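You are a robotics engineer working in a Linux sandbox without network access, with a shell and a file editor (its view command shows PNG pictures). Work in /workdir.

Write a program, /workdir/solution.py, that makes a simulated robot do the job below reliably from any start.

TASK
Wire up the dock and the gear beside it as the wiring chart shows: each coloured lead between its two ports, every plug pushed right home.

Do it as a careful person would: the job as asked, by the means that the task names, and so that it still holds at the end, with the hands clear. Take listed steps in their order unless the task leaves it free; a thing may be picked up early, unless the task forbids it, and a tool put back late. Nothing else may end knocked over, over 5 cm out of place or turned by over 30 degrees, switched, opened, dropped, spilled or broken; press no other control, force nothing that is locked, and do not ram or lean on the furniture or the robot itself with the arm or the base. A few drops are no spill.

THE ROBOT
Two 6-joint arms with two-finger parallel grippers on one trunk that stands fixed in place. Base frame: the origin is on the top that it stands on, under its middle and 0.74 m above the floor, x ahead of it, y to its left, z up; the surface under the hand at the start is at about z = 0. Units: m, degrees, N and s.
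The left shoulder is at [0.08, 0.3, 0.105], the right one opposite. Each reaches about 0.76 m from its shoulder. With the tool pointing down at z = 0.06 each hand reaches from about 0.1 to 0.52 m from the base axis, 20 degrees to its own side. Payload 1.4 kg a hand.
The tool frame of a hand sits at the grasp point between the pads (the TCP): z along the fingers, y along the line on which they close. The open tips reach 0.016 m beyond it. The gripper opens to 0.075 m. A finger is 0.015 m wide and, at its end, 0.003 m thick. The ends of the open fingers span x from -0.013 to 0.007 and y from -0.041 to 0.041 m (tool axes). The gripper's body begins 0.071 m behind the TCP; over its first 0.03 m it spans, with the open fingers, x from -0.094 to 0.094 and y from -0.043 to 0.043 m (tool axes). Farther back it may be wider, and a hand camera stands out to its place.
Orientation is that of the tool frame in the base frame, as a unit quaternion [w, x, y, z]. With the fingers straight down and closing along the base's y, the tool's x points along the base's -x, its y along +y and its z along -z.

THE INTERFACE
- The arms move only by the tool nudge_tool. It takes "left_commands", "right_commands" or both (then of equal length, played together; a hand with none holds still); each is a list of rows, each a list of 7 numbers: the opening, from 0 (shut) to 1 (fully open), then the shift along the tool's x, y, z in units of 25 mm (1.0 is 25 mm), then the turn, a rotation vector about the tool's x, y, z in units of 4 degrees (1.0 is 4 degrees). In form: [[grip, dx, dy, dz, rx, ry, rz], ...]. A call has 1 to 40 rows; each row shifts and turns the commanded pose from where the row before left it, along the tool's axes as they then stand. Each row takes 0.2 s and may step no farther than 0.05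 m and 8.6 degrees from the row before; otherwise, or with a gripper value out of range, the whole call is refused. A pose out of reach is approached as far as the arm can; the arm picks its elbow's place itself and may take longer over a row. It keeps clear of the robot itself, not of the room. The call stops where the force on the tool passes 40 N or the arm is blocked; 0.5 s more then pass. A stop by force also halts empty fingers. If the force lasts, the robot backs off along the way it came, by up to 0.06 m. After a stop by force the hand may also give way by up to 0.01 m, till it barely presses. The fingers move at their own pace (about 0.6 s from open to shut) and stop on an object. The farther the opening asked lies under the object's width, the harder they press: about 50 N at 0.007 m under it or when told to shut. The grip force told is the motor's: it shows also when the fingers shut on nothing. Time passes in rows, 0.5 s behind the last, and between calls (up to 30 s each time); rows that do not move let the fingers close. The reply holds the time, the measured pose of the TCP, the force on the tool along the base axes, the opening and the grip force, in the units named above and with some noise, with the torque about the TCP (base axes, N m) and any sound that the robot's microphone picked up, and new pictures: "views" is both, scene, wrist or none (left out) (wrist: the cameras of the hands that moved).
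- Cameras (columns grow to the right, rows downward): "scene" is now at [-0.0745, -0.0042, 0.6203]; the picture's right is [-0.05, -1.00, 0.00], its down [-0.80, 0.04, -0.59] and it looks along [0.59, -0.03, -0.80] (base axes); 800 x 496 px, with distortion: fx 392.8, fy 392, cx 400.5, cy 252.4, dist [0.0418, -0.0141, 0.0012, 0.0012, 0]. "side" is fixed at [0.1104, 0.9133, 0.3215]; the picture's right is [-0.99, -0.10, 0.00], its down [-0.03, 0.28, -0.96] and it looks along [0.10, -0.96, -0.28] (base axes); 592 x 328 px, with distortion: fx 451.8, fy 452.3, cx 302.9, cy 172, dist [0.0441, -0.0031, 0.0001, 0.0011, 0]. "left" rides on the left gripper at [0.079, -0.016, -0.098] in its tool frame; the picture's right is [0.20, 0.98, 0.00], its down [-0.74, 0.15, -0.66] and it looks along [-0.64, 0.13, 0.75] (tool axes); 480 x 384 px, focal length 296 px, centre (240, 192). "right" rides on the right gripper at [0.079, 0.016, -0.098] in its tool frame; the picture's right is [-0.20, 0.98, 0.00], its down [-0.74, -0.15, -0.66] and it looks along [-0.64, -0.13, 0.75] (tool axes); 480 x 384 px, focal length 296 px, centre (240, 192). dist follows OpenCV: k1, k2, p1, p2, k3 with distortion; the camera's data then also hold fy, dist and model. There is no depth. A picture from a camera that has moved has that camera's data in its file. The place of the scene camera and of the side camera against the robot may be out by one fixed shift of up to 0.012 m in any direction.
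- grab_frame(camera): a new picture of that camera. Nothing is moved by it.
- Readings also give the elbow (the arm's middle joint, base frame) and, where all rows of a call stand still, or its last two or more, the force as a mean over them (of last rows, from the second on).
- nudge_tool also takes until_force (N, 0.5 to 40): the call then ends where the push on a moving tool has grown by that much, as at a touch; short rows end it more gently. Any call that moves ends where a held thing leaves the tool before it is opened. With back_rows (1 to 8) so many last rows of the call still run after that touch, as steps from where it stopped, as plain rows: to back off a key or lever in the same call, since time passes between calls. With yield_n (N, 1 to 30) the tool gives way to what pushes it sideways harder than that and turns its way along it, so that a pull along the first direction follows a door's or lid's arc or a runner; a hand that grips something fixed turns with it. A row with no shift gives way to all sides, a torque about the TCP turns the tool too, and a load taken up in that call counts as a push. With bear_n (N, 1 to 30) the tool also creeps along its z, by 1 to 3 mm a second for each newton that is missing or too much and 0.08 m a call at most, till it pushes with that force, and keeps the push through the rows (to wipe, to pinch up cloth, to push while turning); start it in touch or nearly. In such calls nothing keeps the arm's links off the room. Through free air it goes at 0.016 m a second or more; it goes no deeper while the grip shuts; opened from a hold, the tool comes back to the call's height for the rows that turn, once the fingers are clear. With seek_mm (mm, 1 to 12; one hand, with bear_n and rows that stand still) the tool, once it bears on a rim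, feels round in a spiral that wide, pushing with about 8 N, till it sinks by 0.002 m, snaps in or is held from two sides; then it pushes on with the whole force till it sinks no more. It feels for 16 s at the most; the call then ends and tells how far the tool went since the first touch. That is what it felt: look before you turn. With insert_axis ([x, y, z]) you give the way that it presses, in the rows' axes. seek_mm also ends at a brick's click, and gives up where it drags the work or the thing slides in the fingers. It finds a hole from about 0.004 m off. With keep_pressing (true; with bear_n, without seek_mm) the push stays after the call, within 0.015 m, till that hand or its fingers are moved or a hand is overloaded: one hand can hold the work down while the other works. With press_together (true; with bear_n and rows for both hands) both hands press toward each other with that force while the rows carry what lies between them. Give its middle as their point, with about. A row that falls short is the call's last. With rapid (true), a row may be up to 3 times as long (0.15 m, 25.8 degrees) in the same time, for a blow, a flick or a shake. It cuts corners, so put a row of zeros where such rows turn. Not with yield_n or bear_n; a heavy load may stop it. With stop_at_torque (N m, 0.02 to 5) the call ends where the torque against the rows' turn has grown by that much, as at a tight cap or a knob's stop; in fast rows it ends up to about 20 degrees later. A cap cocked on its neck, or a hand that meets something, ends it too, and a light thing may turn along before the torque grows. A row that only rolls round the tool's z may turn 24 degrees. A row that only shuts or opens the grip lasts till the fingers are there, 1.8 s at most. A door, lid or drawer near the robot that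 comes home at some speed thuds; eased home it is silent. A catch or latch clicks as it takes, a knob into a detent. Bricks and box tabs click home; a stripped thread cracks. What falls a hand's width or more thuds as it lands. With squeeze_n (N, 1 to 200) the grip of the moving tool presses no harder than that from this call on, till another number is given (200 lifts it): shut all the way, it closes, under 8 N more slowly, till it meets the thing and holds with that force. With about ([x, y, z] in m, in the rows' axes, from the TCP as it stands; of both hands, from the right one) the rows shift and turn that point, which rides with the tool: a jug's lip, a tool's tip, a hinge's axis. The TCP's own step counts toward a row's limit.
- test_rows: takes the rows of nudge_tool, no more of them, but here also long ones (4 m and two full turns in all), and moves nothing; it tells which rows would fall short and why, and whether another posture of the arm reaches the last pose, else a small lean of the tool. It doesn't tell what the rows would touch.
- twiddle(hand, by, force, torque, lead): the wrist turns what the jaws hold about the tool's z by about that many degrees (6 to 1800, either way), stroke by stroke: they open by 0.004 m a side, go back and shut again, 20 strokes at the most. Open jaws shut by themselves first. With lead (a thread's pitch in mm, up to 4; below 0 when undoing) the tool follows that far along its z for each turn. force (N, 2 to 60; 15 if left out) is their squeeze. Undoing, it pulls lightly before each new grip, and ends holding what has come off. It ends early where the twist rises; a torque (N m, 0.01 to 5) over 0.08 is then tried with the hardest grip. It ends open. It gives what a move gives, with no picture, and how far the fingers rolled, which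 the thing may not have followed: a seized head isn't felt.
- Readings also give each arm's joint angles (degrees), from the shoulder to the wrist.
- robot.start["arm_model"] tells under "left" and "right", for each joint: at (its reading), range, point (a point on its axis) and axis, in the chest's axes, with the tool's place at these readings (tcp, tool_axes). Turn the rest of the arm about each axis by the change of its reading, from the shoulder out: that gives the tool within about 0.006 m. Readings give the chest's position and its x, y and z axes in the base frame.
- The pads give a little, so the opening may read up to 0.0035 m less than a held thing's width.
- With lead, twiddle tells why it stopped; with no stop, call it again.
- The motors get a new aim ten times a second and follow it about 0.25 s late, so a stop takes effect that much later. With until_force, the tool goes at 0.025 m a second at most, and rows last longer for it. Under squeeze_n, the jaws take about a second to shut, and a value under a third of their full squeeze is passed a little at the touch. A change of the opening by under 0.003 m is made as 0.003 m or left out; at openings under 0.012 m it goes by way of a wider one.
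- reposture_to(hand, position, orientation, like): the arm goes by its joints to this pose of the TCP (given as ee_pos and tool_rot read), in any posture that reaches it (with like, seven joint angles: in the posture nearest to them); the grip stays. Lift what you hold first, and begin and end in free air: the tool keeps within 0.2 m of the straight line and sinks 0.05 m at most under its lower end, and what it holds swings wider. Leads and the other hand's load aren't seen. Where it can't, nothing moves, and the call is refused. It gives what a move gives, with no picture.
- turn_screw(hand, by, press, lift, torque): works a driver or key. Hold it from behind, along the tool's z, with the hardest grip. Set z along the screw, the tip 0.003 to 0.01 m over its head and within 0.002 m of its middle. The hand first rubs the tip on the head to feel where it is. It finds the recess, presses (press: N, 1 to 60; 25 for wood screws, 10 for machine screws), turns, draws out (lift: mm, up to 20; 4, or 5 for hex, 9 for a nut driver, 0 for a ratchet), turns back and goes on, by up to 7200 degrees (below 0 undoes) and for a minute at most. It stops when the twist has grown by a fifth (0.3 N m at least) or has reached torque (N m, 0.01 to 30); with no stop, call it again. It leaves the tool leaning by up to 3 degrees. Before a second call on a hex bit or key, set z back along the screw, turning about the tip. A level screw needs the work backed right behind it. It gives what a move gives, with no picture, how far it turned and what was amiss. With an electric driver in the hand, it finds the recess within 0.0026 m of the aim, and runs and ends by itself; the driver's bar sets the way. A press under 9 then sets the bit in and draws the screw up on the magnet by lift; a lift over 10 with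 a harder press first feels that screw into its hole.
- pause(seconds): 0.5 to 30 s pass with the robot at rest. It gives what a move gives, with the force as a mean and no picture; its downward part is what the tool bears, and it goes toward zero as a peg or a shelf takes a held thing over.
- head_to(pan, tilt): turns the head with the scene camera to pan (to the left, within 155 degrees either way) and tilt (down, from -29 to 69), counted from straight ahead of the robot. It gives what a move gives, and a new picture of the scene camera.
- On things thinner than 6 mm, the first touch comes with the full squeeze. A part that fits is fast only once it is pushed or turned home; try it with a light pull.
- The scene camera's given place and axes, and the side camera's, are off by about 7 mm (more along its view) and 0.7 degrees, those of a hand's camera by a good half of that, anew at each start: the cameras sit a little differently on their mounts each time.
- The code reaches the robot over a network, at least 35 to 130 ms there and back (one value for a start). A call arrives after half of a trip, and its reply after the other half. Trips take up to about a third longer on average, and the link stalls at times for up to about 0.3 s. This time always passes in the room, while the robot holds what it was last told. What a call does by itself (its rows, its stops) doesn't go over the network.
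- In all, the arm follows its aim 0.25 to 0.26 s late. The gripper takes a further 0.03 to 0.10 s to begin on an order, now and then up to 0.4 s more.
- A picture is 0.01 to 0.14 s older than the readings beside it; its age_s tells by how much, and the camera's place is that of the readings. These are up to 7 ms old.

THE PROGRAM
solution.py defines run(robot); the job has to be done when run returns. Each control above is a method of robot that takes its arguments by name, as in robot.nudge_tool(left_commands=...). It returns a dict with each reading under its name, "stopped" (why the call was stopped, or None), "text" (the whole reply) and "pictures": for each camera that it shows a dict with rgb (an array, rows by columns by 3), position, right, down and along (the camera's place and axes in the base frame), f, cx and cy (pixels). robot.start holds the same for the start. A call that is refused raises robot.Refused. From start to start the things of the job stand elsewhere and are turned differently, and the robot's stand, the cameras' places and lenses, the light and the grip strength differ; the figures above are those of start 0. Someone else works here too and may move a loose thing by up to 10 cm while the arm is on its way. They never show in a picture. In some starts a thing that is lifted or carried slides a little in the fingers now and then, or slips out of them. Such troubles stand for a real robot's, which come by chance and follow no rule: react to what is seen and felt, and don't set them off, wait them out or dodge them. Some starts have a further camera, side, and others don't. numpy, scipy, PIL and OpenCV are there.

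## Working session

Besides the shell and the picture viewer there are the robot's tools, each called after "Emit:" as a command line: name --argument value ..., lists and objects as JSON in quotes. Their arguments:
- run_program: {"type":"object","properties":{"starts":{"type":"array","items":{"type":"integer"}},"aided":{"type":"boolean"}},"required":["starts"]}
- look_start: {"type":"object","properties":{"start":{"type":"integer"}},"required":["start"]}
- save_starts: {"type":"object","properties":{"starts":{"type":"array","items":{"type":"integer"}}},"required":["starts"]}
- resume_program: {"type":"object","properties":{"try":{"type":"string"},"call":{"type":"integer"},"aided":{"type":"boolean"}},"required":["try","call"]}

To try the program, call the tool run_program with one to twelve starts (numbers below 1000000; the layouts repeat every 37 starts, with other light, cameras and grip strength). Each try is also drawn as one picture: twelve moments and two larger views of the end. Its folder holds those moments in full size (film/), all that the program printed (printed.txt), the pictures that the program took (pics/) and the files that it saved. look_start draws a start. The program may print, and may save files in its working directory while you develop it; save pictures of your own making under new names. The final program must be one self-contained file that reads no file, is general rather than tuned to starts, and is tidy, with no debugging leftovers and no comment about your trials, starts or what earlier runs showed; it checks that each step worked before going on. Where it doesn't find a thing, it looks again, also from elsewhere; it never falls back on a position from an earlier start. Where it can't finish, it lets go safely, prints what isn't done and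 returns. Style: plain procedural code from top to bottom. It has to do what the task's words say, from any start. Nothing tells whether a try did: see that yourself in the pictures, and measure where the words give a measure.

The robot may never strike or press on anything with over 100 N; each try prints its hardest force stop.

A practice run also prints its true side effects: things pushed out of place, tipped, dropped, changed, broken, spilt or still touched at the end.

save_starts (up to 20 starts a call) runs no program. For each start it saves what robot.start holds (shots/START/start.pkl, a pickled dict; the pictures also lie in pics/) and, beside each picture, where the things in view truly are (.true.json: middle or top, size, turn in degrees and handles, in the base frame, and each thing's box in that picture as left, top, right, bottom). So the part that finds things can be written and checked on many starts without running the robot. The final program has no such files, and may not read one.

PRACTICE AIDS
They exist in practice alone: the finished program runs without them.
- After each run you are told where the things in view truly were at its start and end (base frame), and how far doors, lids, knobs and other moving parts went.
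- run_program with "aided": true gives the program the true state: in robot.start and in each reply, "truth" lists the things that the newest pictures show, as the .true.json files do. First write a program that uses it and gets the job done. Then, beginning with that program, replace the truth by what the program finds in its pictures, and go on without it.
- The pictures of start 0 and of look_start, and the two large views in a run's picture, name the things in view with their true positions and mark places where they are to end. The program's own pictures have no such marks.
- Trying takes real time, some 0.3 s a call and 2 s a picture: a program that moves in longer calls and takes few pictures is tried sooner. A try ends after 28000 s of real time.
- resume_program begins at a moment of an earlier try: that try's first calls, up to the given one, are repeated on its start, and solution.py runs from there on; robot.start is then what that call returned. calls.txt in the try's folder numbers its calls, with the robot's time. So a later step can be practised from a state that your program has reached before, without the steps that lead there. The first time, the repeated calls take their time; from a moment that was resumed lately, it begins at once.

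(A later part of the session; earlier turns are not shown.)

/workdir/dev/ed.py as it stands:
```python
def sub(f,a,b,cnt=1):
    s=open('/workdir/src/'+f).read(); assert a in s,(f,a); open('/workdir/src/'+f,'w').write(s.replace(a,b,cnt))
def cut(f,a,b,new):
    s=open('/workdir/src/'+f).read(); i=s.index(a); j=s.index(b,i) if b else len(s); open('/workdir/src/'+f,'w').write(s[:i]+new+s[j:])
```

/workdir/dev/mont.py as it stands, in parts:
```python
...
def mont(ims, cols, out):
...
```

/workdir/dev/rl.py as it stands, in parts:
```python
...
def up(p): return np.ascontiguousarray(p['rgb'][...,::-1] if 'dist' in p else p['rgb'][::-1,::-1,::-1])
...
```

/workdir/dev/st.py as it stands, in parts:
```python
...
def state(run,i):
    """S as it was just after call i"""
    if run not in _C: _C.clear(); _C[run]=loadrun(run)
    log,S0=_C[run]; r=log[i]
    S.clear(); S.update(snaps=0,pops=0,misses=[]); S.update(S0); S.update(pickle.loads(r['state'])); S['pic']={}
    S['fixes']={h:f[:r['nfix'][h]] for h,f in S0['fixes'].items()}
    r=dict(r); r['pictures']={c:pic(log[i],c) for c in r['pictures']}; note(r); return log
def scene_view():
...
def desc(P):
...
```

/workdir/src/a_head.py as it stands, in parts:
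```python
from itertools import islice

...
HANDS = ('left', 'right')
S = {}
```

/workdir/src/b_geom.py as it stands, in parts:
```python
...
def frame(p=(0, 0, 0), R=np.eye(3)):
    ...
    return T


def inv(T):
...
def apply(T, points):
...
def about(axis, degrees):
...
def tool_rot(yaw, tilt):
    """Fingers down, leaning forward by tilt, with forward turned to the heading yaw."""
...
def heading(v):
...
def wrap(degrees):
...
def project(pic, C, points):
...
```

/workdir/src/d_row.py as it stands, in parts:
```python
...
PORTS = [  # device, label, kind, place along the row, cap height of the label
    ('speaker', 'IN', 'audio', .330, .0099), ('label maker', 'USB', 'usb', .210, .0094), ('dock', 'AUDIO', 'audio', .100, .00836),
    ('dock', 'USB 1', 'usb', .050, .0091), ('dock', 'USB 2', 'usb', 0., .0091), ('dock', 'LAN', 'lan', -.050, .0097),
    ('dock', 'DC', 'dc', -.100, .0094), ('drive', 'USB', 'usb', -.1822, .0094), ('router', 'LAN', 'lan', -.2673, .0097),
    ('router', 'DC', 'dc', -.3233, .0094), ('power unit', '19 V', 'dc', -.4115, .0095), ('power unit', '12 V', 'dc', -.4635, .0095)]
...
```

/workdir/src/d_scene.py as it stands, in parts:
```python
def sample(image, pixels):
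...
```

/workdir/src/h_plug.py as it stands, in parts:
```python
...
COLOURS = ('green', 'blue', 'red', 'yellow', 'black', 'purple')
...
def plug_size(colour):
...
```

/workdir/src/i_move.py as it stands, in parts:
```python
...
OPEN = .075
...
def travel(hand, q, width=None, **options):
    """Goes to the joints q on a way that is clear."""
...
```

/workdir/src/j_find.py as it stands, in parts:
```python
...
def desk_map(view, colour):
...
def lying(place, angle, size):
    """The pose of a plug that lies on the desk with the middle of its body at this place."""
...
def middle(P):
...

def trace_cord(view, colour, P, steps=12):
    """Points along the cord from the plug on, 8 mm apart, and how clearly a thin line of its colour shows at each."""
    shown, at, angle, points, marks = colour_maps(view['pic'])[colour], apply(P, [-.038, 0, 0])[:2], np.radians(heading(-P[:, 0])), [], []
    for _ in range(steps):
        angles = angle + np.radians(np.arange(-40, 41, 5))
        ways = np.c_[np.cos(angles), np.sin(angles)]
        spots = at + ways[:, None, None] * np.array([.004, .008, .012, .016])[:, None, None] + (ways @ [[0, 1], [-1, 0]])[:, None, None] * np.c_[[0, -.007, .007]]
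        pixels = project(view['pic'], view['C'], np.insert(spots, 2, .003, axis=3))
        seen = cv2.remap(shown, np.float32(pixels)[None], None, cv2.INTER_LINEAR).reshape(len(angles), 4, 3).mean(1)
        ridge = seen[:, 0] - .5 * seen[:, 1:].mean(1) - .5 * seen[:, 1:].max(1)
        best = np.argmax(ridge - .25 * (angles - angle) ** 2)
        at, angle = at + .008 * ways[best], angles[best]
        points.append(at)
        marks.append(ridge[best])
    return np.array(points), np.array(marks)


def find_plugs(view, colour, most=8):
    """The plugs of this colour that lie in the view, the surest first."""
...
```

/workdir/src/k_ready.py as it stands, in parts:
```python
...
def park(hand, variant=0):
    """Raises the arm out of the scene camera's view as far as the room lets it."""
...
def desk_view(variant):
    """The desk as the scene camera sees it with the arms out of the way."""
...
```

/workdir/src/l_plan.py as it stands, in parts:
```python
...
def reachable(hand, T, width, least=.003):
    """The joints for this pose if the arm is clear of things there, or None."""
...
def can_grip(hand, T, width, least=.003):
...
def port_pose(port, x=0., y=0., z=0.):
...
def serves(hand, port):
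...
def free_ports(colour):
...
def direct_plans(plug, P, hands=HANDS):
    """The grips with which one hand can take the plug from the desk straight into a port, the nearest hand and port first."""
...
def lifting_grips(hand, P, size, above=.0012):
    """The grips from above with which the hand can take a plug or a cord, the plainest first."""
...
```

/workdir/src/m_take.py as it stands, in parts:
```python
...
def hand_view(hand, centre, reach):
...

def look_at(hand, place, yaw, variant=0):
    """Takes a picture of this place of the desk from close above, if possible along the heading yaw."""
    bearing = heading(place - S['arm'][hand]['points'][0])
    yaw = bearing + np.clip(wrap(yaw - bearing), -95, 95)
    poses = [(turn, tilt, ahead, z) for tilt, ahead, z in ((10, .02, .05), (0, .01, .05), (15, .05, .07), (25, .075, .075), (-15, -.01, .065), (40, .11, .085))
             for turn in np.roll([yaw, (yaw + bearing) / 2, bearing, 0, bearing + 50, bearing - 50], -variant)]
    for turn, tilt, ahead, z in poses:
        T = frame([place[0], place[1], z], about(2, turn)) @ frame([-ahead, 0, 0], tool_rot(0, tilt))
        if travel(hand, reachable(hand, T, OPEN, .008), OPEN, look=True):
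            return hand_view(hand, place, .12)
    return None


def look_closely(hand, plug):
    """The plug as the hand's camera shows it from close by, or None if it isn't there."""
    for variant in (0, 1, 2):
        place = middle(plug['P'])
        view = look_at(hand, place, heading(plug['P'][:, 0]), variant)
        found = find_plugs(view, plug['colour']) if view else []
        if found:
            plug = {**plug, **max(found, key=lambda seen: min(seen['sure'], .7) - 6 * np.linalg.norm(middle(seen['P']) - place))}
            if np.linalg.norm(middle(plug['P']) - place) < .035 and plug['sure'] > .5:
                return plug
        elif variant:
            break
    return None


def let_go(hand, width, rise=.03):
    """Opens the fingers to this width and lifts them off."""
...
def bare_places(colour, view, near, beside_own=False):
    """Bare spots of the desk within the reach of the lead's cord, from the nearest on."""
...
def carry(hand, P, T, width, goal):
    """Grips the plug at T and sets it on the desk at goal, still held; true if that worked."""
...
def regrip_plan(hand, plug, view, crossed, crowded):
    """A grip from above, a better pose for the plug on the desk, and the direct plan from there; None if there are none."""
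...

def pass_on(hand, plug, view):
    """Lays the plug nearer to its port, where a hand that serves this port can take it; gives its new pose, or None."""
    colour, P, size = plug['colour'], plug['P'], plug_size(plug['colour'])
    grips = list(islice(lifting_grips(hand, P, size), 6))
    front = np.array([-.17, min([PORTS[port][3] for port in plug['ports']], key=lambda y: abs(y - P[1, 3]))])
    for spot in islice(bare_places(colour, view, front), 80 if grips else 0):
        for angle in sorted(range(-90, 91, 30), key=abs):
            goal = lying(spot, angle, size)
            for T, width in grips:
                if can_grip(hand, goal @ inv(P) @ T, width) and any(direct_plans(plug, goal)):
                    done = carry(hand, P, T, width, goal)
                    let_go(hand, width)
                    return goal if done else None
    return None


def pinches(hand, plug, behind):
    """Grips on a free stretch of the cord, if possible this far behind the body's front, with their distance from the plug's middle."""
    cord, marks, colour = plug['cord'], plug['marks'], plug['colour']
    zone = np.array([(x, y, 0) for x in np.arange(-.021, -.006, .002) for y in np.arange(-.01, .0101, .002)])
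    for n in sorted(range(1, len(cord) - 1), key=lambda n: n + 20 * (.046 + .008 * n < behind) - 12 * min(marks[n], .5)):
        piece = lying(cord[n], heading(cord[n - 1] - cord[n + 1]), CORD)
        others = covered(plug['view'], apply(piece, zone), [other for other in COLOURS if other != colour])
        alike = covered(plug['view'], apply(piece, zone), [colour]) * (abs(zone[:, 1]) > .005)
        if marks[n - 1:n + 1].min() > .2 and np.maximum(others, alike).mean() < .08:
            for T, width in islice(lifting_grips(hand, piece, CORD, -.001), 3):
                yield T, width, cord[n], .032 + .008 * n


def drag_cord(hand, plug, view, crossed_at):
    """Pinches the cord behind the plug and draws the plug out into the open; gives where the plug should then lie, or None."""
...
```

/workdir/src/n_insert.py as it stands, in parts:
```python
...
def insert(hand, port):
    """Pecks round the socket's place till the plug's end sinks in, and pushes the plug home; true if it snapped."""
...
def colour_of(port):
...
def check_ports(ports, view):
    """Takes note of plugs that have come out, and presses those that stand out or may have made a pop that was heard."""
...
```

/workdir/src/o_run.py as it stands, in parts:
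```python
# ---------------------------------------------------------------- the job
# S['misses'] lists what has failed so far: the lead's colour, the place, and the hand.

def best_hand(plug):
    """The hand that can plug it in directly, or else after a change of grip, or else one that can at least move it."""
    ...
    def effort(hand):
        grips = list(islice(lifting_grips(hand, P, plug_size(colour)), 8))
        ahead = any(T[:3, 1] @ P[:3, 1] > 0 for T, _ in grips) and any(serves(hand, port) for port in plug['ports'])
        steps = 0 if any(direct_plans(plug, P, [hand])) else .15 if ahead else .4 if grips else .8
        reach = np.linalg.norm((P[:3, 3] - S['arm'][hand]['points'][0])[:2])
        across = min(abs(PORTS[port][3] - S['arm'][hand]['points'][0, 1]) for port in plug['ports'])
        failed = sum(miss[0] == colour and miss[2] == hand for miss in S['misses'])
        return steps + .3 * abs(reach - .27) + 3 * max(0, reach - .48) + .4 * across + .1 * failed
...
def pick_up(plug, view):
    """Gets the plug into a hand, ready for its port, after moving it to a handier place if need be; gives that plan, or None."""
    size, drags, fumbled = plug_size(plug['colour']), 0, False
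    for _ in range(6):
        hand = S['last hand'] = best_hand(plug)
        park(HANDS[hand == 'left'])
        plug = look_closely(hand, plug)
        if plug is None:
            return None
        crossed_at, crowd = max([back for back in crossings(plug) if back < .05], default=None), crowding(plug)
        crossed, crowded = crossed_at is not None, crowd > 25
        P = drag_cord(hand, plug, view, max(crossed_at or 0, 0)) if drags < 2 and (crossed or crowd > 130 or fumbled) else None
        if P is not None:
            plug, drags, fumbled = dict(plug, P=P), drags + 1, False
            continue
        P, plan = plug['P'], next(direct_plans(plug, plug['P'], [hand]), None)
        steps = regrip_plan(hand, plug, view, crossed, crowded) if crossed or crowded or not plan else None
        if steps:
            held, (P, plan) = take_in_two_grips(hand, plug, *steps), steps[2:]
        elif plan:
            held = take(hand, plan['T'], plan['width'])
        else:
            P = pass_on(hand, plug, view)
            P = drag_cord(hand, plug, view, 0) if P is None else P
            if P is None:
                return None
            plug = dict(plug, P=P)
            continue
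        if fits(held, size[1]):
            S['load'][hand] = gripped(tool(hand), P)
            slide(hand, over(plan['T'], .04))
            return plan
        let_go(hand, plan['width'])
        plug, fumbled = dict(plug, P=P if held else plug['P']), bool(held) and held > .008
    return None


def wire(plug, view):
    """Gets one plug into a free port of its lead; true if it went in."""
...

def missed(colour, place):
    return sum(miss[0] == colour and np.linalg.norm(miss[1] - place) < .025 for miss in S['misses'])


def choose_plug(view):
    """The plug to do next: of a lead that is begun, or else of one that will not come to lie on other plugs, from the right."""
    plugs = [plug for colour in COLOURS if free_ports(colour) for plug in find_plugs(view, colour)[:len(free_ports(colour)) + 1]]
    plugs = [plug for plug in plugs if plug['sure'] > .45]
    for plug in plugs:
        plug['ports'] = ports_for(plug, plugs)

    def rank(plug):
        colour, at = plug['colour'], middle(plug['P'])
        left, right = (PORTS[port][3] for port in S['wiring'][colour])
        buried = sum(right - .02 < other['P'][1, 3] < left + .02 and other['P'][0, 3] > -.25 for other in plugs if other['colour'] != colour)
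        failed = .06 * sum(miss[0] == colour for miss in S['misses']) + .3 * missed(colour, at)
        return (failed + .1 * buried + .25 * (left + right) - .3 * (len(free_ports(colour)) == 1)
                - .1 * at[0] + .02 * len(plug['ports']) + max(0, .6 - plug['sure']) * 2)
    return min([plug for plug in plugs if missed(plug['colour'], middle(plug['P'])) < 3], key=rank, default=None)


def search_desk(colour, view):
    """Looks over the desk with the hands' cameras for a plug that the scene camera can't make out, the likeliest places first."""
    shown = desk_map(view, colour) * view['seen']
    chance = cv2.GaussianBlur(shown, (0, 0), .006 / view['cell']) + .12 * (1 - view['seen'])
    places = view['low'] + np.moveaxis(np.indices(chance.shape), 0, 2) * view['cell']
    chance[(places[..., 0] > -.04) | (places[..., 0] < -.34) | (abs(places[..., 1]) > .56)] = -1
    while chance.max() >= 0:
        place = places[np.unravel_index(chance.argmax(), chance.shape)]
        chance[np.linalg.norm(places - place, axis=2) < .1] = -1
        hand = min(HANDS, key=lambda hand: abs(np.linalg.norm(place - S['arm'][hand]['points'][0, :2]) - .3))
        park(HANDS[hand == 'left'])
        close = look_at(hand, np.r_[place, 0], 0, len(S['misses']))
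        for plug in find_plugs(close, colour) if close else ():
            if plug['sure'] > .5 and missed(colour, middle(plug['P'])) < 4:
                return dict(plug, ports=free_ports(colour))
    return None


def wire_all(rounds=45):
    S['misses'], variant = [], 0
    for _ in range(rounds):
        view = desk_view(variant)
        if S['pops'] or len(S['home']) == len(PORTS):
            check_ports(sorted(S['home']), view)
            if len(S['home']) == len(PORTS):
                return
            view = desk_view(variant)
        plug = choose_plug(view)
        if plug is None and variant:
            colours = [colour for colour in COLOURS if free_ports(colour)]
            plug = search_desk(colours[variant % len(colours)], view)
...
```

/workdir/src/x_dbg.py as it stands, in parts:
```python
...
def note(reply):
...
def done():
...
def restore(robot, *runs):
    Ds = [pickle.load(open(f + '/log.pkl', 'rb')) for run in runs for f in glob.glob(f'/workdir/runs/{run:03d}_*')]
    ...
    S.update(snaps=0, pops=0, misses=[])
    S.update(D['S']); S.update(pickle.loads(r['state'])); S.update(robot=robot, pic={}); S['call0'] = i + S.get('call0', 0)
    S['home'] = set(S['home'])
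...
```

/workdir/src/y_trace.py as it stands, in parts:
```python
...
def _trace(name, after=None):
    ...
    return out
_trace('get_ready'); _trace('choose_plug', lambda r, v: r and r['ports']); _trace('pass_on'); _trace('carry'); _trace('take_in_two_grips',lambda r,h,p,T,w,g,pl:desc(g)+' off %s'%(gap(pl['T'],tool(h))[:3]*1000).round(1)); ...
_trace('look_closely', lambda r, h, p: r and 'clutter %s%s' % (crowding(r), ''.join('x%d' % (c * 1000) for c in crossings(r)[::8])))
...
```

```bash
cd /workdir; python3 - <<'E'
exec(open('/workdir/dev/ed.py').read())
sub('j_find.py','def trace_cord(view, colour, P, steps=12):','def trace_cord(view, colour, P, steps=20):')
cut('m_take.py','def look_at(','def look_closely(','''def look_at(hand, place, yaw, variant=0, lift=0.):
    """Takes a picture of this place of the desk from close above, if possible along the heading yaw."""
    bearing = heading(place - S['arm'][hand]['points'][0])
    yaw, lift = bearing + np.clip(wrap(yaw - bearing), -95, 95), max(lift, .016 if S['home'] and place[0] > -.15 else 0)
    turns = np.roll([yaw, (yaw + bearing) / 2, bearing, 0, bearing + 50, bearing - 50], -variant).tolist()
    stances = ((10, .02, .05), (0, .01, .05), (15, .05, .07), (25, .075, .075), (-15, -.01, .065), (40, .11, .085))
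    for aside in (0, .04, .08):
        for (tilt, ahead, z), turn in product(stances, turns + [bearing + 90, bearing - 90] * (aside > 0)):
            aim = apply(frame([place[0], place[1], z + lift], about(2, bearing)), [aside, 0, 0])
            T = frame(aim, about(2, turn)) @ frame([-ahead, 0, 0], tool_rot(0, tilt))
            u, v = project(S['pic'][hand], T @ S['mount'][hand], place)[0]
            if (not aside or 50 < u < 430 and 40 < v < 200) and travel(hand, reachable(hand, T, OPEN, .008), OPEN, look=True):
                return hand_view(hand, place, .12 + lift)
    return None


''')
sub('a_head.py','import islice','import islice, product')
sub('m_take.py','''key=lambda n: n + 20 * (.046 + .008 * n < behind)''','''key=lambda n: n + 30 * (.046 + .008 * n < behind)''')
sub('o_run.py','''if back < .05]''','''if back < .07]''')
sub('o_run.py','''    for _ in range(6):
        hand = S['last hand'] = best_hand(plug)
        park(HANDS[hand == 'left'])
        plug = look_closely(hand, plug)
        if plug is None:
            return None
''','''    for _ in range(6):
        hand = S['last hand'] = best_hand(plug)
        park(HANDS[hand == 'left'])
        plug = look_closely(hand, plug)
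        if plug is None:
            return None
''')
sub('o_run.py','''bool(held) and held > .008
''','''held is None or held > .008
''')
sub('m_take.py','''        elif variant:
            break
    return None
''','''        elif variant:
            break
    S['absent'].append((plug['colour'], place))
    return None
''')
cut('o_run.py','def missed(','def choose_plug(','''def noted(notes, plug):
    return sum(note[0] == plug['colour'] and np.linalg.norm(note[1] - middle(plug['P'])) < .025 for note in notes)


''')
cut('o_run.py','    def rank(plug):',None,'''    def rank(plug):
        colour = plug['colour']
        left, right = (PORTS[port][3] for port in S['wiring'][colour])
        x, y = np.reshape([middle(other['P'])[:2] for other in plugs if other['colour'] != colour and other['sure'] > .5], (-1, 2)).T
        buried = .1 * (right - .02 < y) * (y < left + .02) * (x > -.25) + .25 * (np.minimum(abs(y - left), abs(y - right)) < .06) * (x > -.11)
        failed = .06 * sum(miss[0] == colour for miss in S['misses']) + .3 * noted(S['misses'], plug)
        return (failed + buried.sum() + .25 * (left + right) - .3 * (len(free_ports(colour)) == 1)
                - .1 * middle(plug['P'])[0] + .02 * len(plug['ports']) + max(0, .6 - plug['sure']) * 2)
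    return min([plug for plug in plugs if noted(S['absent'], plug) < 2], key=rank, default=None)


def hand_near(place):
    hand = min(HANDS, key=lambda hand: abs(np.linalg.norm(place[:2] - S['arm'][hand]['points'][0, :2]) - .28))
    park(HANDS[hand == 'left'])
    return hand


def cord_in_view(view, colour, start, ahead, steps):
    """The cord from this point on in this direction, as far as it can be seen."""
    cord, marks = trace_cord(view, colour, frame(np.r_[start, 0], about(2, heading(-ahead))) @ frame([.038, 0, 0]), steps)
    clear = (marks > .15) & ~sample(view['hidden'], project(view['pic'], view['C'], np.insert(cord, 2, .003, axis=1)))
    seen = np.r_[0, np.flatnonzero(clear[1:] & clear[:-1]) + 1]
    end = seen[np.r_[np.diff(seen) > 7, True].argmax()] + 1
    return cord[:end], marks[:end]


def follow_lead(colour, view):
    """Follows the cord from the lead's plug that is in; where it runs out of sight, draws its end out. Gives the plug to go for, or None."""
    for port in S['home'].intersection(S['wiring'][colour]):
        eye, rear = view['C'][:3, 3], apply(port_pose(port), [-.038, 0, 0])
        far, _ = cord_in_view(view, colour, (eye + (rear - eye) * eye[2] / (eye[2] - rear[2]))[:2], np.array([-1, 0]), 48)
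        for n in range(len(far) - 8, 5, -5):
            hand, ahead = hand_near(far[n]), far[n] - far[n - 2]
            close = look_at(hand, np.r_[far[n], 0], heading(ahead), 0, .02)
            if close:
                break
        else:
            return None
        for plug in find_plugs(close, colour):
            if plug['sure'] > .5 and not noted(S['absent'], plug):
                return plug
        starts = [far[n - 4] + shift * np.array([-ahead[1], ahead[0]]) for shift in (0, .5, -.5)]
        cord, marks = max([cord_in_view(close, colour, start, far[n - 2] - far[n - 4], 18) for start in starts], key=lambda trace: trace[1].sum())
        if len(cord) > 5:
            plug = dict(colour=colour, P=lying(cord[-1] + (cord[-1] - cord[-4]), heading(cord[-1] - cord[-4]), plug_size(colour)), view=close)
            P = drag_cord(hand, dict(plug, cord=cord[::-1], marks=marks[::-1]), view, .04)
            return None if P is None else dict(plug, P=P)
    return None


def search_desk(colour, view):
    """Looks over the desk with the hands' cameras for a plug that the scene camera can't make out, the likeliest places first."""
    shown = desk_map(view, colour) * view['seen']
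    chance = cv2.GaussianBlur(shown, (0, 0), .006 / view['cell']) + .12 * (1 - view['seen'])
    places = view['low'] + np.moveaxis(np.indices(chance.shape), 0, 2) * view['cell']
    chance[(places[..., 0] > -.04) | (places[..., 0] < -.38) | (abs(places[..., 1]) > .56)] = -1
    while chance.max() >= 0:
        place = places[np.unravel_index(chance.argmax(), chance.shape)]
        chance[np.linalg.norm(places - place, axis=2) < .12] = -1
        hand = hand_near(place)
        close = look_at(hand, np.r_[place, 0], 0, len(S['misses']), .04)
        for plug in find_plugs(close, colour) if close else ():
            found = plug['sure'] > .45 and noted(S['absent'], plug) < 2 and look_closely(hand, plug)
            if found:
                return found
    return None


def wire_all(rounds=45):
    S['misses'], S['absent'], variant = [], [], 0
    for _ in range(rounds):
        view = desk_view(variant)
        if S['pops'] or len(S['home']) == len(PORTS):
            check_ports(sorted(S['home']), view)
            if len(S['home']) == len(PORTS):
                return
            view = desk_view(variant)
        plug = choose_plug(view)
        if plug is None and variant:
            colours = [colour for colour in COLOURS if free_ports(colour)]
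            colour = colours[variant % len(colours)]
            plug = variant % 3 and follow_lead(colour, view) or search_desk(colour, view)
            if plug:
                plug['ports'] = free_ports(colour)
            else:
                check_ports(range(len(PORTS)), view)
        if plug and wire(plug, view):
            variant = 0
        else:
            variant += 1
            S['misses'] += [(plug['colour'], middle(plug['P']), S['last hand'])] if plug else []
''')
sub('o_run.py',"# S['misses'] lists what has failed so far: the lead's colour, the place, and the hand.","# S['misses'] lists the tries that failed, each by the lead's colour, the place and the hand.\n# S['absent'] lists the colours and places where a close look showed no plug.")
sub('y_trace.py',"_trace('search_desk')","_trace('search_desk'); _trace('follow_lead')")
sub('x_dbg.py',"misses=[])","misses=[], absent=[])")
E
sed -i 's/S.update(snaps=0,pops=0,misses=\[\])/S.update(snaps=0,pops=0,misses=[],absent=[])/' dev/st.py
python3 - <<'E'
s=open('/workdir/an').read()
s=s.replace("if k in('choose_plug','search_desk'):","if k in('choose_plug','search_desk','follow_lead'):").replace("('SEARCH ' if k[0]=='s' else '')","('SEARCH ' if k[0]=='s' else 'FOLLOW ' if k[0]=='f' else '')").replace("or k[0]=='s'","or k[0]!='c'")
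a=s.index("        elif k=='look_at_port'"); b=s.index("        elif k=='>>'")
s=s[:a]+"""        elif k=='look_at_port':
            g=None if res=='None' else float(res)
            if g is None or g>.0018: cur+=f' ?{w[2]}='+(res if g is None or g>1 else '%.1f'%(g*1000)); odd=True
        elif k=='press_again': cur+=f' PRESS{w[2]}'; odd=True
"""+s[b:]
s=s.replace("elif k=='push' and w[2]=='False': cur+=f' NOSNAP{i}[%.0f,%.0f,%.0f]'%tuple(v[-1]); odd=True","elif k=='push' and w[2]=='False' and len(v)>2: cur+=f' NOSNAP{i}[%.0f,%.0f,%.0f]'%tuple(v[-1]); odd=True")
open('/workdir/an','w').write(s)
E
rm -f v/a.png; cat > dev/fl.py <<'E'
exec(open('/workdir/dev/st.py').read())
ims=[]
for a in sys.argv[1:]:
    run,i=a.split(':'); log=state(run,int(i)); view=scene_view(); im=up(view['pic'])
    for port in S['home']:
        colour=colour_of(port)
        if len(free_ports(colour))==0 and port!=min(S['wiring'][colour]): continue
        eye, rear = view['C'][:3, 3], apply(port_pose(port), [-.038, 0, 0])
        far, m = cord_in_view(view, colour, (eye + (rear - eye) * eye[2] / (eye[2] - rear[2]))[:2], np.array([-1, 0]), 48)
        for p in project(view['pic'],view['C'],np.insert(far,2,.003,axis=1)): cv2.circle(im,tuple(np.int32(p+.5)),1,(255,255,255) if colour=='black' else (0,0,0),-1)
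    ims.append(lab(im[60:400,130:660],a))
mont(ims,3,'/workdir/v/a.png')
E
python3 dev/fl.py 28_8:607 28_8:621 28_8:641 28_8:811 28_27:544 28_27:785
```

```text
(no output)
```

View /workdir/v/a.png

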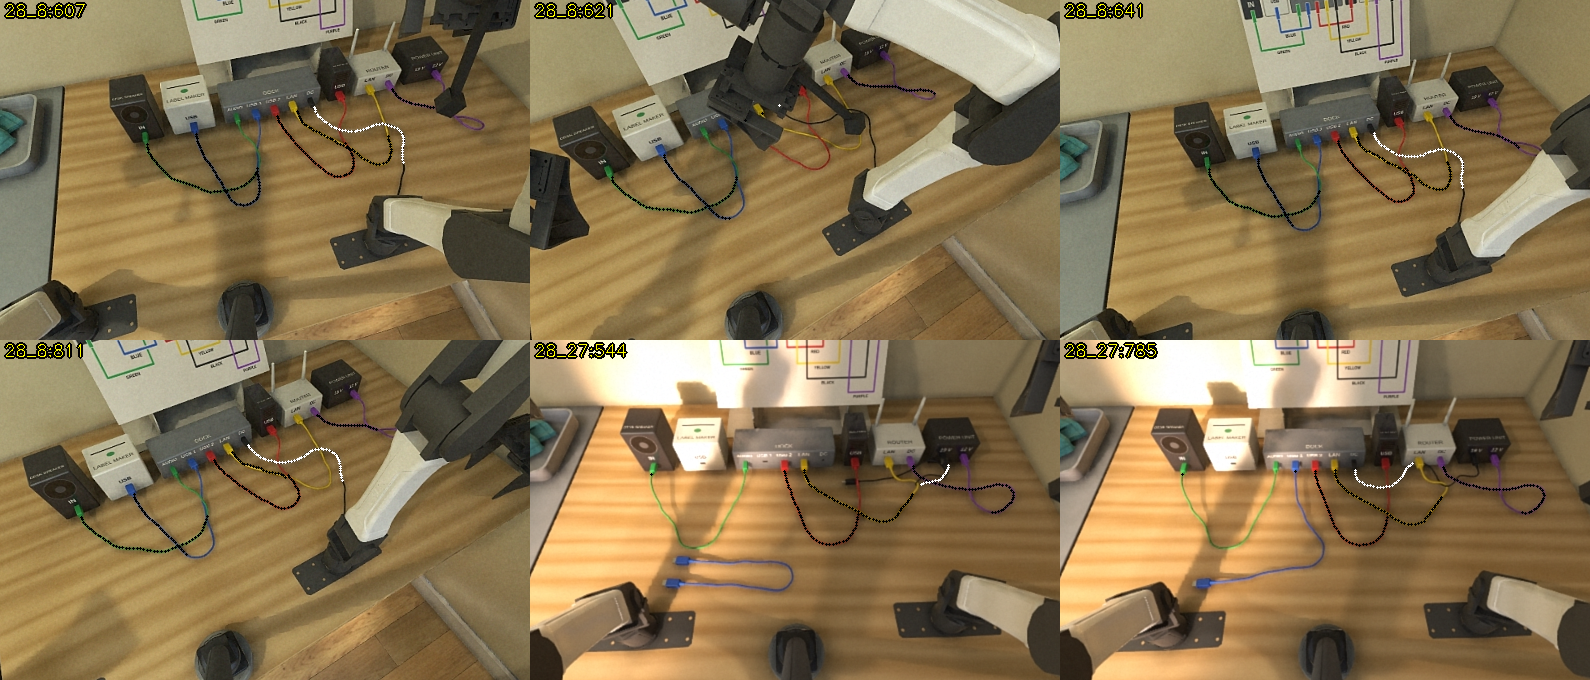

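```bash
cd /workdir; cat > src/t5.py <<'E'
def run(robot):
    restore(robot, 28)
    try:
        wire_all(8)
        for hand in HANDS: park(hand)
    finally: done()
E
./mk t5.py
```

```text
(no output)
```

Emit:
resume_program --try "runs/028_start8" --call 607

```text
start 8: the program crashed; ended at 858 s after 8 calls; force stops 0; side effects: none; picture: runs/034_start8/film.png
truly, at the start (base frame, m): green lead middle [0.354, -0.075, 0.003]; green plug middle [0.343, 0.068, 0.006], turned -6.0 degrees; green plug middle [0.394, 0.055, 0.006], turned -6.0 degrees; blue lead middle [0.134, 0.004, 0.003]; blue plug middle [0.139, 0.15, 0.006], turned -12.0 degrees; blue plug middle [0.189, 0.131, 0.006], turned -12.0 degrees; red lead middle [0.36, -0.324, 0.003]; red plug middle [0.329, -0.184, 0.006], turned 9.0 degrees; red plug middle [0.382, -0.184, 0.006], turned 9.0 degrees; yellow lead middle [0.222, -0.371, 0.003]; yellow plug middle [0.212, -0.219, 0.007], turned -27.0 degrees; yellow plug middle [0.255, -0.249, 0.007], turned -27.0 degrees; black lead middle [0.184, -0.497, 0.003]; purple lead middle [0.428, -0.533, 0.003]; purple plug middle [0.412, -0.386, 0.007], turned -4.0 degrees; purple plug middle [0.463, -0.398, 0.007], turned -3.0 degrees
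truly, at the end (base frame, m): green lead middle [0.335, 0.001, 0.012]; green plug middle [0.458, 0.145, 0.03], turned -90.0 degrees; green plug middle [0.458, -0.085, 0.03], turned -90.0 degrees; blue lead middle [0.32, -0.053, 0.013]; blue plug middle [0.455, 0.025, 0.03], turned -90.0 degrees; blue plug middle [0.455, -0.135, 0.03], turned -90.0 degrees; red lead middle [0.325, -0.28, 0.012]; red plug middle [0.455, -0.185, 0.03], turned -90.0 degrees; red plug middle [0.455, -0.367, 0.03], turned -91.0 degrees; yellow lead middle [0.331, -0.368, 0.01]; yellow plug middle [0.458, -0.235, 0.03], turned -90.0 degrees; yellow plug middle [0.458, -0.452, 0.03], turned -90.0 degrees; black lead middle [0.295, -0.399, 0.01]; black plug middle [0.456, -0.285, 0.03], turned -90.0 degrees; purple lead middle [0.348, -0.617, 0.014]; purple plug middle [0.456, -0.508, 0.03], turned -90.0 degrees
Traceback (most recent call last):
  File "solution.py", line 1801, in run
    wire_all(8)
    ~~~~~~~~^^^
  File "solution.py", line 1697, in wire_all
    plug = variant % 3 and follow_lead(colour, view) or search_desk(colour, view)
                           ~~~~~~~~~~~^^^^^^^^^^^^^^
  File "solution.py", line 1767, in g
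    t0 = time.process_time(); r = f(*a, **k)
                                  ~^^^^^^^^^
  File "solution.py", line 1649, in follow_lead
    close = look_at(hand, np.r_[far[n], 0], heading(ahead), 0, .02)
  File "solution.py", line 1116, in look_at
    u, v = project(S['pic'][hand], T @ S['mount'][hand], place)[0]
                   ~~~~~~~~^^^^^^
KeyError: 'right'
```

Emit:
resume_program --try "runs/028_start27" --call 608

```text
start 27: the program crashed; ended at 916 s after 8 calls; force stops 0; side effects: none; picture: runs/035_start27/film.png
truly, at the start (base frame, m): green lead middle [0.399, 0.123, 0.003]; green plug middle [0.332, 0.256, 0.006], turned 17.0 degrees; green plug middle [0.385, 0.264, 0.006], turned 17.0 degrees; blue lead middle [0.169, 0.108, 0.003]; blue plug middle [0.154, 0.254, 0.006], turned -4.0 degrees; blue plug middle [0.205, 0.242, 0.006], turned -4.0 degrees; red lead middle [0.431, -0.189, 0.024]; red plug middle [0.358, -0.073, 0.006], turned 30.0 degrees; red plug middle [0.407, -0.054, 0.006], turned 30.0 degrees; yellow lead middle [0.288, -0.104, 0.003]; yellow plug middle [0.238, 0.036, 0.007], turned 9.0 degrees; yellow plug middle [0.291, 0.037, 0.007], turned 9.0 degrees; black lead middle [0.391, -0.291, 0.003]; black plug middle [0.361, -0.147, 0.007], turned 2.0 degrees; black plug middle [0.413, -0.154, 0.007], turned 2.0 degrees; purple lead middle [0.433, -0.407, 0.003]
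truly, at the end (base frame, m): green lead middle [0.326, 0.226, 0.013]; green plug middle [0.458, 0.345, 0.03], turned -90.0 degrees; green plug middle [0.458, 0.115, 0.03], turned -90.0 degrees; blue lead middle [0.169, 0.108, 0.003]; blue plug middle [0.154, 0.254, 0.006], turned -4.0 degrees; blue plug middle [0.205, 0.242, 0.006], turned -4.0 degrees; red lead middle [0.322, -0.085, 0.011]; red plug middle [0.455, 0.015, 0.029], turned -89.0 degrees; red plug middle [0.455, -0.167, 0.029], turned -91.0 degrees; yellow lead middle [0.354, -0.191, 0.014]; yellow plug middle [0.457, -0.035, 0.03], turned -90.0 degrees; yellow plug middle [0.457, -0.253, 0.03], turned -87.0 degrees; black lead middle [0.417, -0.25, 0.02]; black plug middle [0.456, -0.396, 0.03], turned -90.0 degrees; black plug middle [0.455, -0.085, 0.029], turned -90.0 degrees; purple lead middle [0.366, -0.438, 0.021]
Traceback (most recent call last):
  File "solution.py", line 1801, in run
    wire_all(8)
    ~~~~~~~~^^^
  File "solution.py", line 1702, in wire_all
    if plug and wire(plug, view):
                ~~~~^^^^^^^^^^^^
  File "solution.py", line 1583, in wire
    plan = pick_up(plug, view)
  File "solution.py", line 1550, in pick_up
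    plug = look_closely(hand, plug)
  File "solution.py", line 1767, in g
    t0 = time.process_time(); r = f(*a, **k)
                                  ~^^^^^^^^^
  File "solution.py", line 1126, in look_closely
    view = look_at(hand, place, heading(plug['P'][:, 0]), variant)
  File "solution.py", line 1116, in look_at
    u, v = project(S['pic'][hand], T @ S['mount'][hand], place)[0]
                   ~~~~~~~~^^^^^^
KeyError: 'left'
```

```bash
cd /workdir; ./an 34; ./an 35
```

```text
== 034_start8 plain 0
608 None
613 None
== 035_start27 plain 1
609 None
```

```bash
cd /workdir; python3 - <<'E'
exec(open('/workdir/dev/ed.py').read())
sub('x_dbg.py',"S.update(robot=robot, pic={})","S.update(robot=robot, pic={h: dict(f=296., cx=240., cy=192.) for h in HANDS})")
E
./mk t5.py
```

```text
(no output)
```

Emit:
resume_program --try "runs/028_start8" --call 607

```text
start 8: the program ran to its end; ended at 1665 s after 405 calls; force stops 0; side effects: none; picture: runs/036_start8/film.png
truly, at the start (base frame, m): green lead middle [0.354, -0.075, 0.003]; green plug middle [0.343, 0.068, 0.006], turned -6.0 degrees; green plug middle [0.394, 0.055, 0.006], turned -6.0 degrees; blue lead middle [0.134, 0.004, 0.003]; blue plug middle [0.139, 0.15, 0.006], turned -12.0 degrees; blue plug middle [0.189, 0.131, 0.006], turned -12.0 degrees; red lead middle [0.36, -0.324, 0.003]; red plug middle [0.329, -0.184, 0.006], turned 9.0 degrees; red plug middle [0.382, -0.184, 0.006], turned 9.0 degrees; yellow lead middle [0.222, -0.371, 0.003]; yellow plug middle [0.212, -0.219, 0.007], turned -27.0 degrees; yellow plug middle [0.255, -0.249, 0.007], turned -27.0 degrees; black lead middle [0.184, -0.497, 0.003]; purple lead middle [0.428, -0.533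, 0.003]; purple plug middle [0.412, -0.386, 0.007], turned -4.0 degrees; purple plug middle [0.463, -0.398, 0.007], turned -3.0 degrees
truly, at the end (base frame, m): green lead middle [0.335, 0.001, 0.012]; green plug middle [0.458, 0.145, 0.03], turned -90.0 degrees; green plug middle [0.458, -0.085, 0.03], turned -90.0 degrees; blue lead middle [0.32, -0.053, 0.013]; blue plug middle [0.455, 0.025, 0.03], turned -90.0 degrees; blue plug middle [0.455, -0.135, 0.03], turned -90.0 degrees; red lead middle [0.326, -0.279, 0.012]; red plug middle [0.455, -0.185, 0.03], turned -90.0 degrees; red plug middle [0.455, -0.367, 0.03], turned -91.0 degrees; yellow lead middle [0.331, -0.368, 0.011]; yellow plug middle [0.457, -0.235, 0.03], turned -90.0 degrees; yellow plug middle [0.457, -0.452, 0.03], turned -90.0 degrees; black lead middle [0.373, -0.454, 0.018]; black plug middle [0.256, -0.519, 0.008], turned 5.0 degrees; black plug middle [0.456, -0.285, 0.03], turned -89.0 degrees; purple lead middle [0.348, -0.617, 0.014]
```

Emit:
resume_program --try "runs/028_start27" --call 608

```text
start 27: the program ran to its end; ended at 1164 s after 165 calls; force stops 0; side effects: none; picture: runs/037_start27/film.png
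truly, at the start (base frame, m): green lead middle [0.399, 0.123, 0.003]; green plug middle [0.332, 0.256, 0.006], turned 17.0 degrees; green plug middle [0.385, 0.264, 0.006], turned 17.0 degrees; blue lead middle [0.169, 0.108, 0.003]; blue plug middle [0.154, 0.254, 0.006], turned -4.0 degrees; blue plug middle [0.205, 0.242, 0.006], turned -4.0 degrees; red lead middle [0.431, -0.189, 0.024]; red plug middle [0.358, -0.073, 0.006], turned 30.0 degrees; red plug middle [0.407, -0.054, 0.006], turned 30.0 degrees; yellow lead middle [0.288, -0.104, 0.003]; yellow plug middle [0.238, 0.036, 0.007], turned 9.0 degrees; yellow plug middle [0.291, 0.037, 0.007], turned 9.0 degrees; black lead middle [0.391, -0.291, 0.003]; black plug middle [0.361, -0.147, 0.007], turned 2.0 degrees; black plug middle [0.413, -0.154, 0.007], turned 2.0 degrees; purple lead middle [0.433, -0.407, 0.003]
truly, at the end (base frame, m): green lead middle [0.327, 0.227, 0.012]; green plug middle [0.458, 0.345, 0.03], turned -90.0 degrees; green plug middle [0.458, 0.115, 0.03], turned -90.0 degrees; blue lead middle [0.333, 0.145, 0.015]; blue plug middle [0.455, 0.065, 0.03], turned -90.0 degrees; blue plug middle [0.455, 0.225, 0.03], turned -90.0 degrees; red lead middle [0.322, -0.085, 0.011]; red plug middle [0.455, 0.015, 0.029], turned -89.0 degrees; red plug middle [0.455, -0.167, 0.029], turned -91.0 degrees; yellow lead middle [0.354, -0.191, 0.014]; yellow plug middle [0.457, -0.035, 0.03], turned -90.0 degrees; yellow plug middle [0.457, -0.253, 0.03], turned -87.0 degrees; black lead middle [0.417, -0.25, 0.02]; black plug middle [0.456, -0.396, 0.03], turned -90.0 degrees; black plug middle [0.456, -0.085, 0.029], turned -90.0 degrees; purple lead middle [0.366, -0.438, 0.021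]
```

```bash
cd /workdir; ./an 36; ./an 37
```

```text
== 036_start8 plain 0
608 None
613 None t019 DRAG(-243,-258,145)
624 FOLLOW black(-243,-258,145) Lr627(-297,-235,151) t118 PASS(-136,-351,30) Lr639-
644 black(-255,-340,118) Lr647 t121 PASS(-158,-339,30) Lr658(-236,-318,108) t121 PASS(-158,-339,30) Lr669(-228,-318,103) t121 PASS(-158,-339,30) Lr680(-225,-320,102) t121 PASS(-158,-339,30) Lr691(-219,-321,100) t121 PASS(-158,-339,30) Lr702(-222,-319,100) t121 PASS(-158,-339,30)
714 black(-237,-313,98) Lr715 t121 PASS(-164,-335,30) Lr726(-223,-318,98) t121 PASS(-164,-335,30) Lr737(-225,-316,98) t118 PASS(-164,-335,30) Lr748(-225,-314,98) t118 PASS(-164,-335,30) Lr759(-221,-317,96) t121 PASS(-164,-335,30) Lr770(-223,-314,96) t121 PASS(-164,-335,30)
784 black(-235,-312,97) Lr787 t121 PASS(-166,-335,30) Lr798(-225,-313,95) t121 PASS(-166,-335,30) Lr809(-225,-312,94) t121 PASS(-166,-335,30) Lr820(-224,-314,94) t121 PASS(-166,-335,30) Lr831(-224,-312,93) t118 PASS(-166,-335,30) Lr842(-223,-314,94) t121 PASS(-166,-335,30)
856 black(-233,-306,89) Lr859 t121 PASS(-108,-361,30) Lr870-
873 black(-242,-352,113) Lr874 t121 PASS(-152,-343,30) Lr885(-218,-322,98) t121 PASS(-152,-343,30) Lr896(-215,-323,97) t118 PASS(-152,-343,30) Lr907(-211,-326,96) t121 PASS(-152,-343,30) Lr918(-211,-325,95) t118 PASS(-152,-343,30) Lr929(-213,-326,98) t121 PASS(-152,-343,30)
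943 black(-219,-325,90) Lr946 t118 PASS(-152,-343,30) Lr957(-213,-323,96) t121 PASS(-152,-343,30) Lr968(-208,-326,94) t121 PASS(-152,-343,30) Lr979(-211,-322,94) t121 PASS(-152,-343,30) Lr990(-215,-324,97) t118 PASS(-152,-343,30) Lr1001(-207,-326,93) t121 PASS(-152,-343,30)
== 037_start27 plain 1
609 None
653 None
658 None
658 FOLLOW None Ll662(-266,234,108)c0x94
662 SEARCH blue(-266,234,108) Ll663(-266,234,108)c0x94 t170 PASS(-157,217,30) Ll673(-158,225,76) t170 R166 inl1T@716p3 ?6=2.8 NOSNAP748[8,-3,0] anewF PRESS6 ?6=2.3
```

```bash
cd /workdir; rm -f v/a.png; python3 - <<'E'
exec(open('/workdir/dev/st.py').read())
log=state('36_8',714); view=scene_view(); ims=[up(view['pic'])[60:444,260:740]]
state('36_8',726); hand='right'; print(S['arm'][hand]['points'][0]); ims.append(up(S['pic'][hand]))
v=hand_view(hand,np.array([-.225,-.318,0]),.12); plug=find_plugs(v,'black')[0]; plug['ports']=[10]; P=plug['P']; size=plug_size('black'); print(desc(P))
G=list(islice(lifting_grips(hand,P,size),8)); print([(desc(T),T[:3,1]@P[:3,1]>0) for T,w in G], serves(hand,10))
spots=list(islice(bare_places('black', view, middle(P), True), 25)); print(np.round(spots,3).tolist())
for spot in [middle(P),[-.164,-.335]]:
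    print([ (a, bool(next(direct_plans(plug,lying(spot,a,size),[hand]),None))) for a in range(-90,91,18)])
print(regrip_plan(hand,plug,view,False,False))
mont(ims,2,'/workdir/v/a.png')
E
```

```text
[-0.3989 -0.1139  0.0616]
[-223.2 -318.6    6.5] yaw 98.7 pitch 0.0 roll 0.0
[('[-221.2 -331.7   17.7] yaw 98.7 pitch -5.0 roll 0.0', np.False_), ('[-221.6 -329.1   18.5] yaw 98.7 pitch -25.0 roll 0.0', np.False_), ('[-221.2 -331.7   17.7] yaw 98.7 pitch -5.0 roll 0.0', np.False_), ('[-220.7 -335.1   18.1] yaw 98.7 pitch 20.0 roll 0.0', np.False_), ('[-218.5 -331.3   19.3] yaw 99.8 pitch -4.9 roll -12.0', np.False_), ('[-223.9 -332.1   19.3] yaw 97.7 pitch -4.9 roll 12.0', np.False_), ('[-221.6 -329.1   18.5] yaw 98.7 pitch -25.0 roll 0.0', np.False_), ('[-220.7 -335.1   18.1] yaw 98.7 pitch 20.0 roll 0.0', np.False_)] True
[[-0.204, -0.326], [-0.22, -0.298], [-0.178, -0.342], [-0.188, -0.3], [-0.242, -0.276], [-0.162, -0.316], [-0.148, -0.344], [-0.132, -0.318], [-0.254, -0.248], [-0.126, -0.366], [-0.11, -0.34], [-0.184, -0.226], [-0.152, -0.236], [-0.104, -0.306], [-0.27, -0.222], [-0.21, -0.21], [-0.122, -0.242], [-0.082, -0.328], [-0.16, -0.206], [-0.186, -0.19], [-0.27, -0.192], [-0.13, -0.212], [-0.092, -0.248], [-0.1, -0.218], [-0.158, -0.176]]
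[(-90, True), (-72, True), (-54, True), (-36, True), (-18, True), (0, True), (18, True), (36, True), (54, False), (72, False), (90, False)]
[(-90, True), (-72, True), (-54, True), (-36, True), (-18, True), (0, True), (18, True), (36, True), (54, True), (72, False), (90, False)]
None
```

View /workdir/v/a.png

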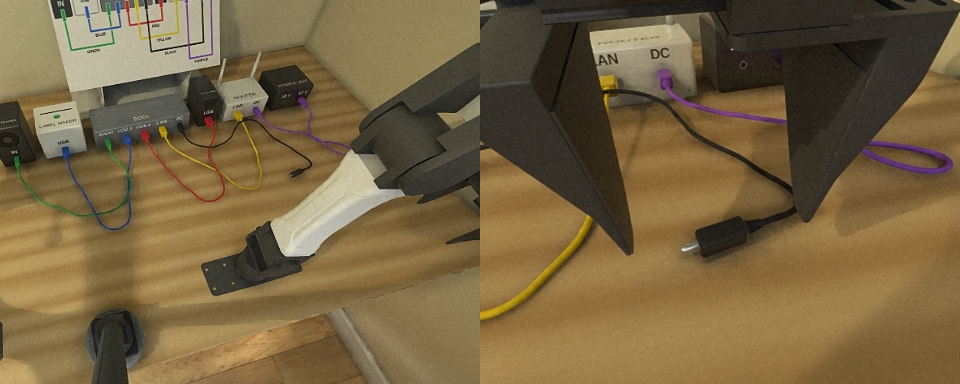

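```bash
cd /workdir; python3 - <<'E'
exec(open('/workdir/dev/ed.py').read())
cut('m_take.py','def pass_on(','def pinches(','''def pass_on(hand, plug, view, tries):
    """Lays the plug nearer to its port, where a hand that serves this port can take it; gives its new pose, or None.
    Every second try turns it the other way round, since a curled cord swings it back."""
    colour, P, size = plug['colour'], plug['P'], plug_size(plug['colour'])
    grips = list(islice(lifting_grips(hand, P, size), 6))
    front = np.array([-.17, min([PORTS[port][3] for port in plug['ports']], key=lambda y: abs(y - P[1, 3]))])
    forward_angles, backward_angles = sorted(range(-90, 91, 30), key=abs), -np.sign(P[1, 0]) * np.array([90, 120, 150])
    for angles in ([backward_angles] if tries % 2 else []) + [forward_angles]:
        for spot, angle in product(islice(bare_places(colour, view, front), tries // 2, 80 if grips else 0), angles):
            goal = lying(spot, angle, size)
            for T, width in grips:
                if can_grip(hand, goal @ inv(P) @ T, width):
                    if min(steps_needed(other, plug, goal) for other in HANDS) > (angles is backward_angles):
                        break
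                    done = carry(hand, P, T, width, goal)
                    let_go(hand, width)
                    return goal if done else None
    return None


''')
open('/workdir/src/l_plan.py','a').write('''

def steps_needed(hand, plug, P):
    """0 if the hand can plug it in straight from the pose P, 1 if after a change of grip, 2 if it can only move it, else 3."""
    if any(direct_plans(plug, P, [hand])):
        return 0
    grips = list(islice(lifting_grips(hand, P, plug_size(plug['colour'])), 8))
    ahead = any(T[:3, 1] @ P[:3, 1] > 0 for T, _ in grips) and any(serves(hand, port) for port in plug['ports'])
    return 1 if ahead else 2 if grips else 3
''')
cut('o_run.py',"        grips = list(islice(lifting_grips(hand, P, plug_size(colour)), 8))","        reach = ","        steps = (0, .15, .4, .8)[steps_needed(hand, plug, P)]\n")
sub('o_run.py',"    for _ in range(6):\n        hand = S['last hand']","    passes = sum(miss[0] == plug['colour'] for miss in S['misses'])\n    for _ in range(6):\n        hand = S['last hand']")
sub('o_run.py',"P = pass_on(hand, plug, view)\n","P, passes = pass_on(hand, plug, view, passes), passes + 1\n")
E
sed -i 's/restore(robot, 28)/restore(robot, 36)/; s/wire_all(8)/wire_all(4)/' src/t5.py; ./mk t5.py;  python3 - <<'E'
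exec(open('/workdir/dev/st.py').read())
log=state('36_8',714); print(np.degrees(S['arm']['right']['range']).round())
E
```

```text
[[-148.  173.]
 [ -88.  118.]
 [   2.  175.]
 [ -88.   88.]
 [   2.  178.]
 [-118.  118.]]
```

Emit:
resume_program --try "runs/036_start8" --call 644

```text
start 8: the program ran to its end; ended at 1469 s after 415 calls; force stops 1, the hardest at 40 N; side effects: none; picture: runs/038_start8/film.png
truly, at the start (base frame, m): green lead middle [0.354, -0.075, 0.003]; green plug middle [0.343, 0.068, 0.006], turned -6.0 degrees; green plug middle [0.394, 0.055, 0.006], turned -6.0 degrees; blue lead middle [0.134, 0.004, 0.003]; blue plug middle [0.139, 0.15, 0.006], turned -12.0 degrees; blue plug middle [0.189, 0.131, 0.006], turned -12.0 degrees; red lead middle [0.36, -0.324, 0.003]; red plug middle [0.329, -0.184, 0.006], turned 9.0 degrees; red plug middle [0.382, -0.184, 0.006], turned 9.0 degrees; yellow lead middle [0.222, -0.371, 0.003]; yellow plug middle [0.212, -0.219, 0.007], turned -27.0 degrees; yellow plug middle [0.255, -0.249, 0.007], turned -27.0 degrees; black lead middle [0.184, -0.497, 0.003]; purple lead middle [0.428, -0.533, 0.003]; purple plug middle [0.412, -0.386, 0.007], turned -4.0 degrees; purple plug middle [0.463, -0.398, 0.007], turned -3.0 degrees
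truly, at the end (base frame, m): green lead middle [0.334, 0.001, 0.012]; green plug middle [0.458, 0.145, 0.03], turned -90.0 degrees; green plug middle [0.458, -0.085, 0.03], turned -90.0 degrees; blue lead middle [0.32, -0.052, 0.013]; blue plug middle [0.455, 0.025, 0.03], turned -90.0 degrees; blue plug middle [0.456, -0.135, 0.03], turned -90.0 degrees; red lead middle [0.326, -0.279, 0.012]; red plug middle [0.455, -0.185, 0.03], turned -90.0 degrees; red plug middle [0.455, -0.367, 0.03], turned -90.0 degrees; yellow lead middle [0.331, -0.367, 0.01]; yellow plug middle [0.458, -0.235, 0.03], turned -90.0 degrees; yellow plug middle [0.458, -0.452, 0.03], turned -90.0 degrees; black lead middle [0.366, -0.455, 0.015]; black plug middle [0.456, -0.596, 0.03], turned -90.0 degrees; black plug middle [0.456, -0.285, 0.03], turned -90.0 degrees; purple lead middle [0.349, -0.617, 0.012]
```

```bash
cd /workdir; ./an 38; ./lg 37_27 717 775 | grep -v "look_at_port.*> -\?0.00[01]"
```

```text
== 038_start8 plain 1
649 black(-253,-337,118) Lr650 t118 PASS(-158,-339,30) Lr661(-233,-317,105) t121 PASS(-177,-358,-120) Lr673(-255,-341,-147) t121 inr10T@716p5 ?0=4.5 NOSNAP740[10,1,0] anewF POP741 PRESS0 ?0=inf NOSNAP780[9,1,1] anewF PRESS1 NOSNAP803[15,-1,1] anewF PRESS2 NOSNAP824[9,-1,0] anewF PRESS3 NOSNAP845[9,-2,-0] anewF PRESS4 NOSNAP866[13,-2,0] anewF PRESS5 NOSNAP887[9,2,0] anewF PRESS6 F40904 NOSNAP908[8,2,-0] anewF PRESS7 NOSNAP929[12,2,1] anewF PRESS8 NOSNAP950[9,0,1] anewF PRESS9 NOSNAP971[9,2,1] anewF PRESS10 NOSNAP992[10,1,0] anewF PRESS11 ?0=inf
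730 look_at_port 6 -> 0.0028
748 push False [10 -4 2.2] [11.1 -5 2.4] [12.2 -6 2.9] [12.9 -6.8 3] [13.4 -7.3 3.3] [13.7 -7.5 3.2] [13.9 -7.6 3.6] [12.5 -6.7 2.5] [9.3 -3.4 1.1] [8.2 -2.6 0.2]
748 push_anew right 6 0.0072 -> False
750 press_again 6 0.0028 -> None
759 look_at_port 1 -> -0.0020
766 look_at_port 6 -> 0.0023
```

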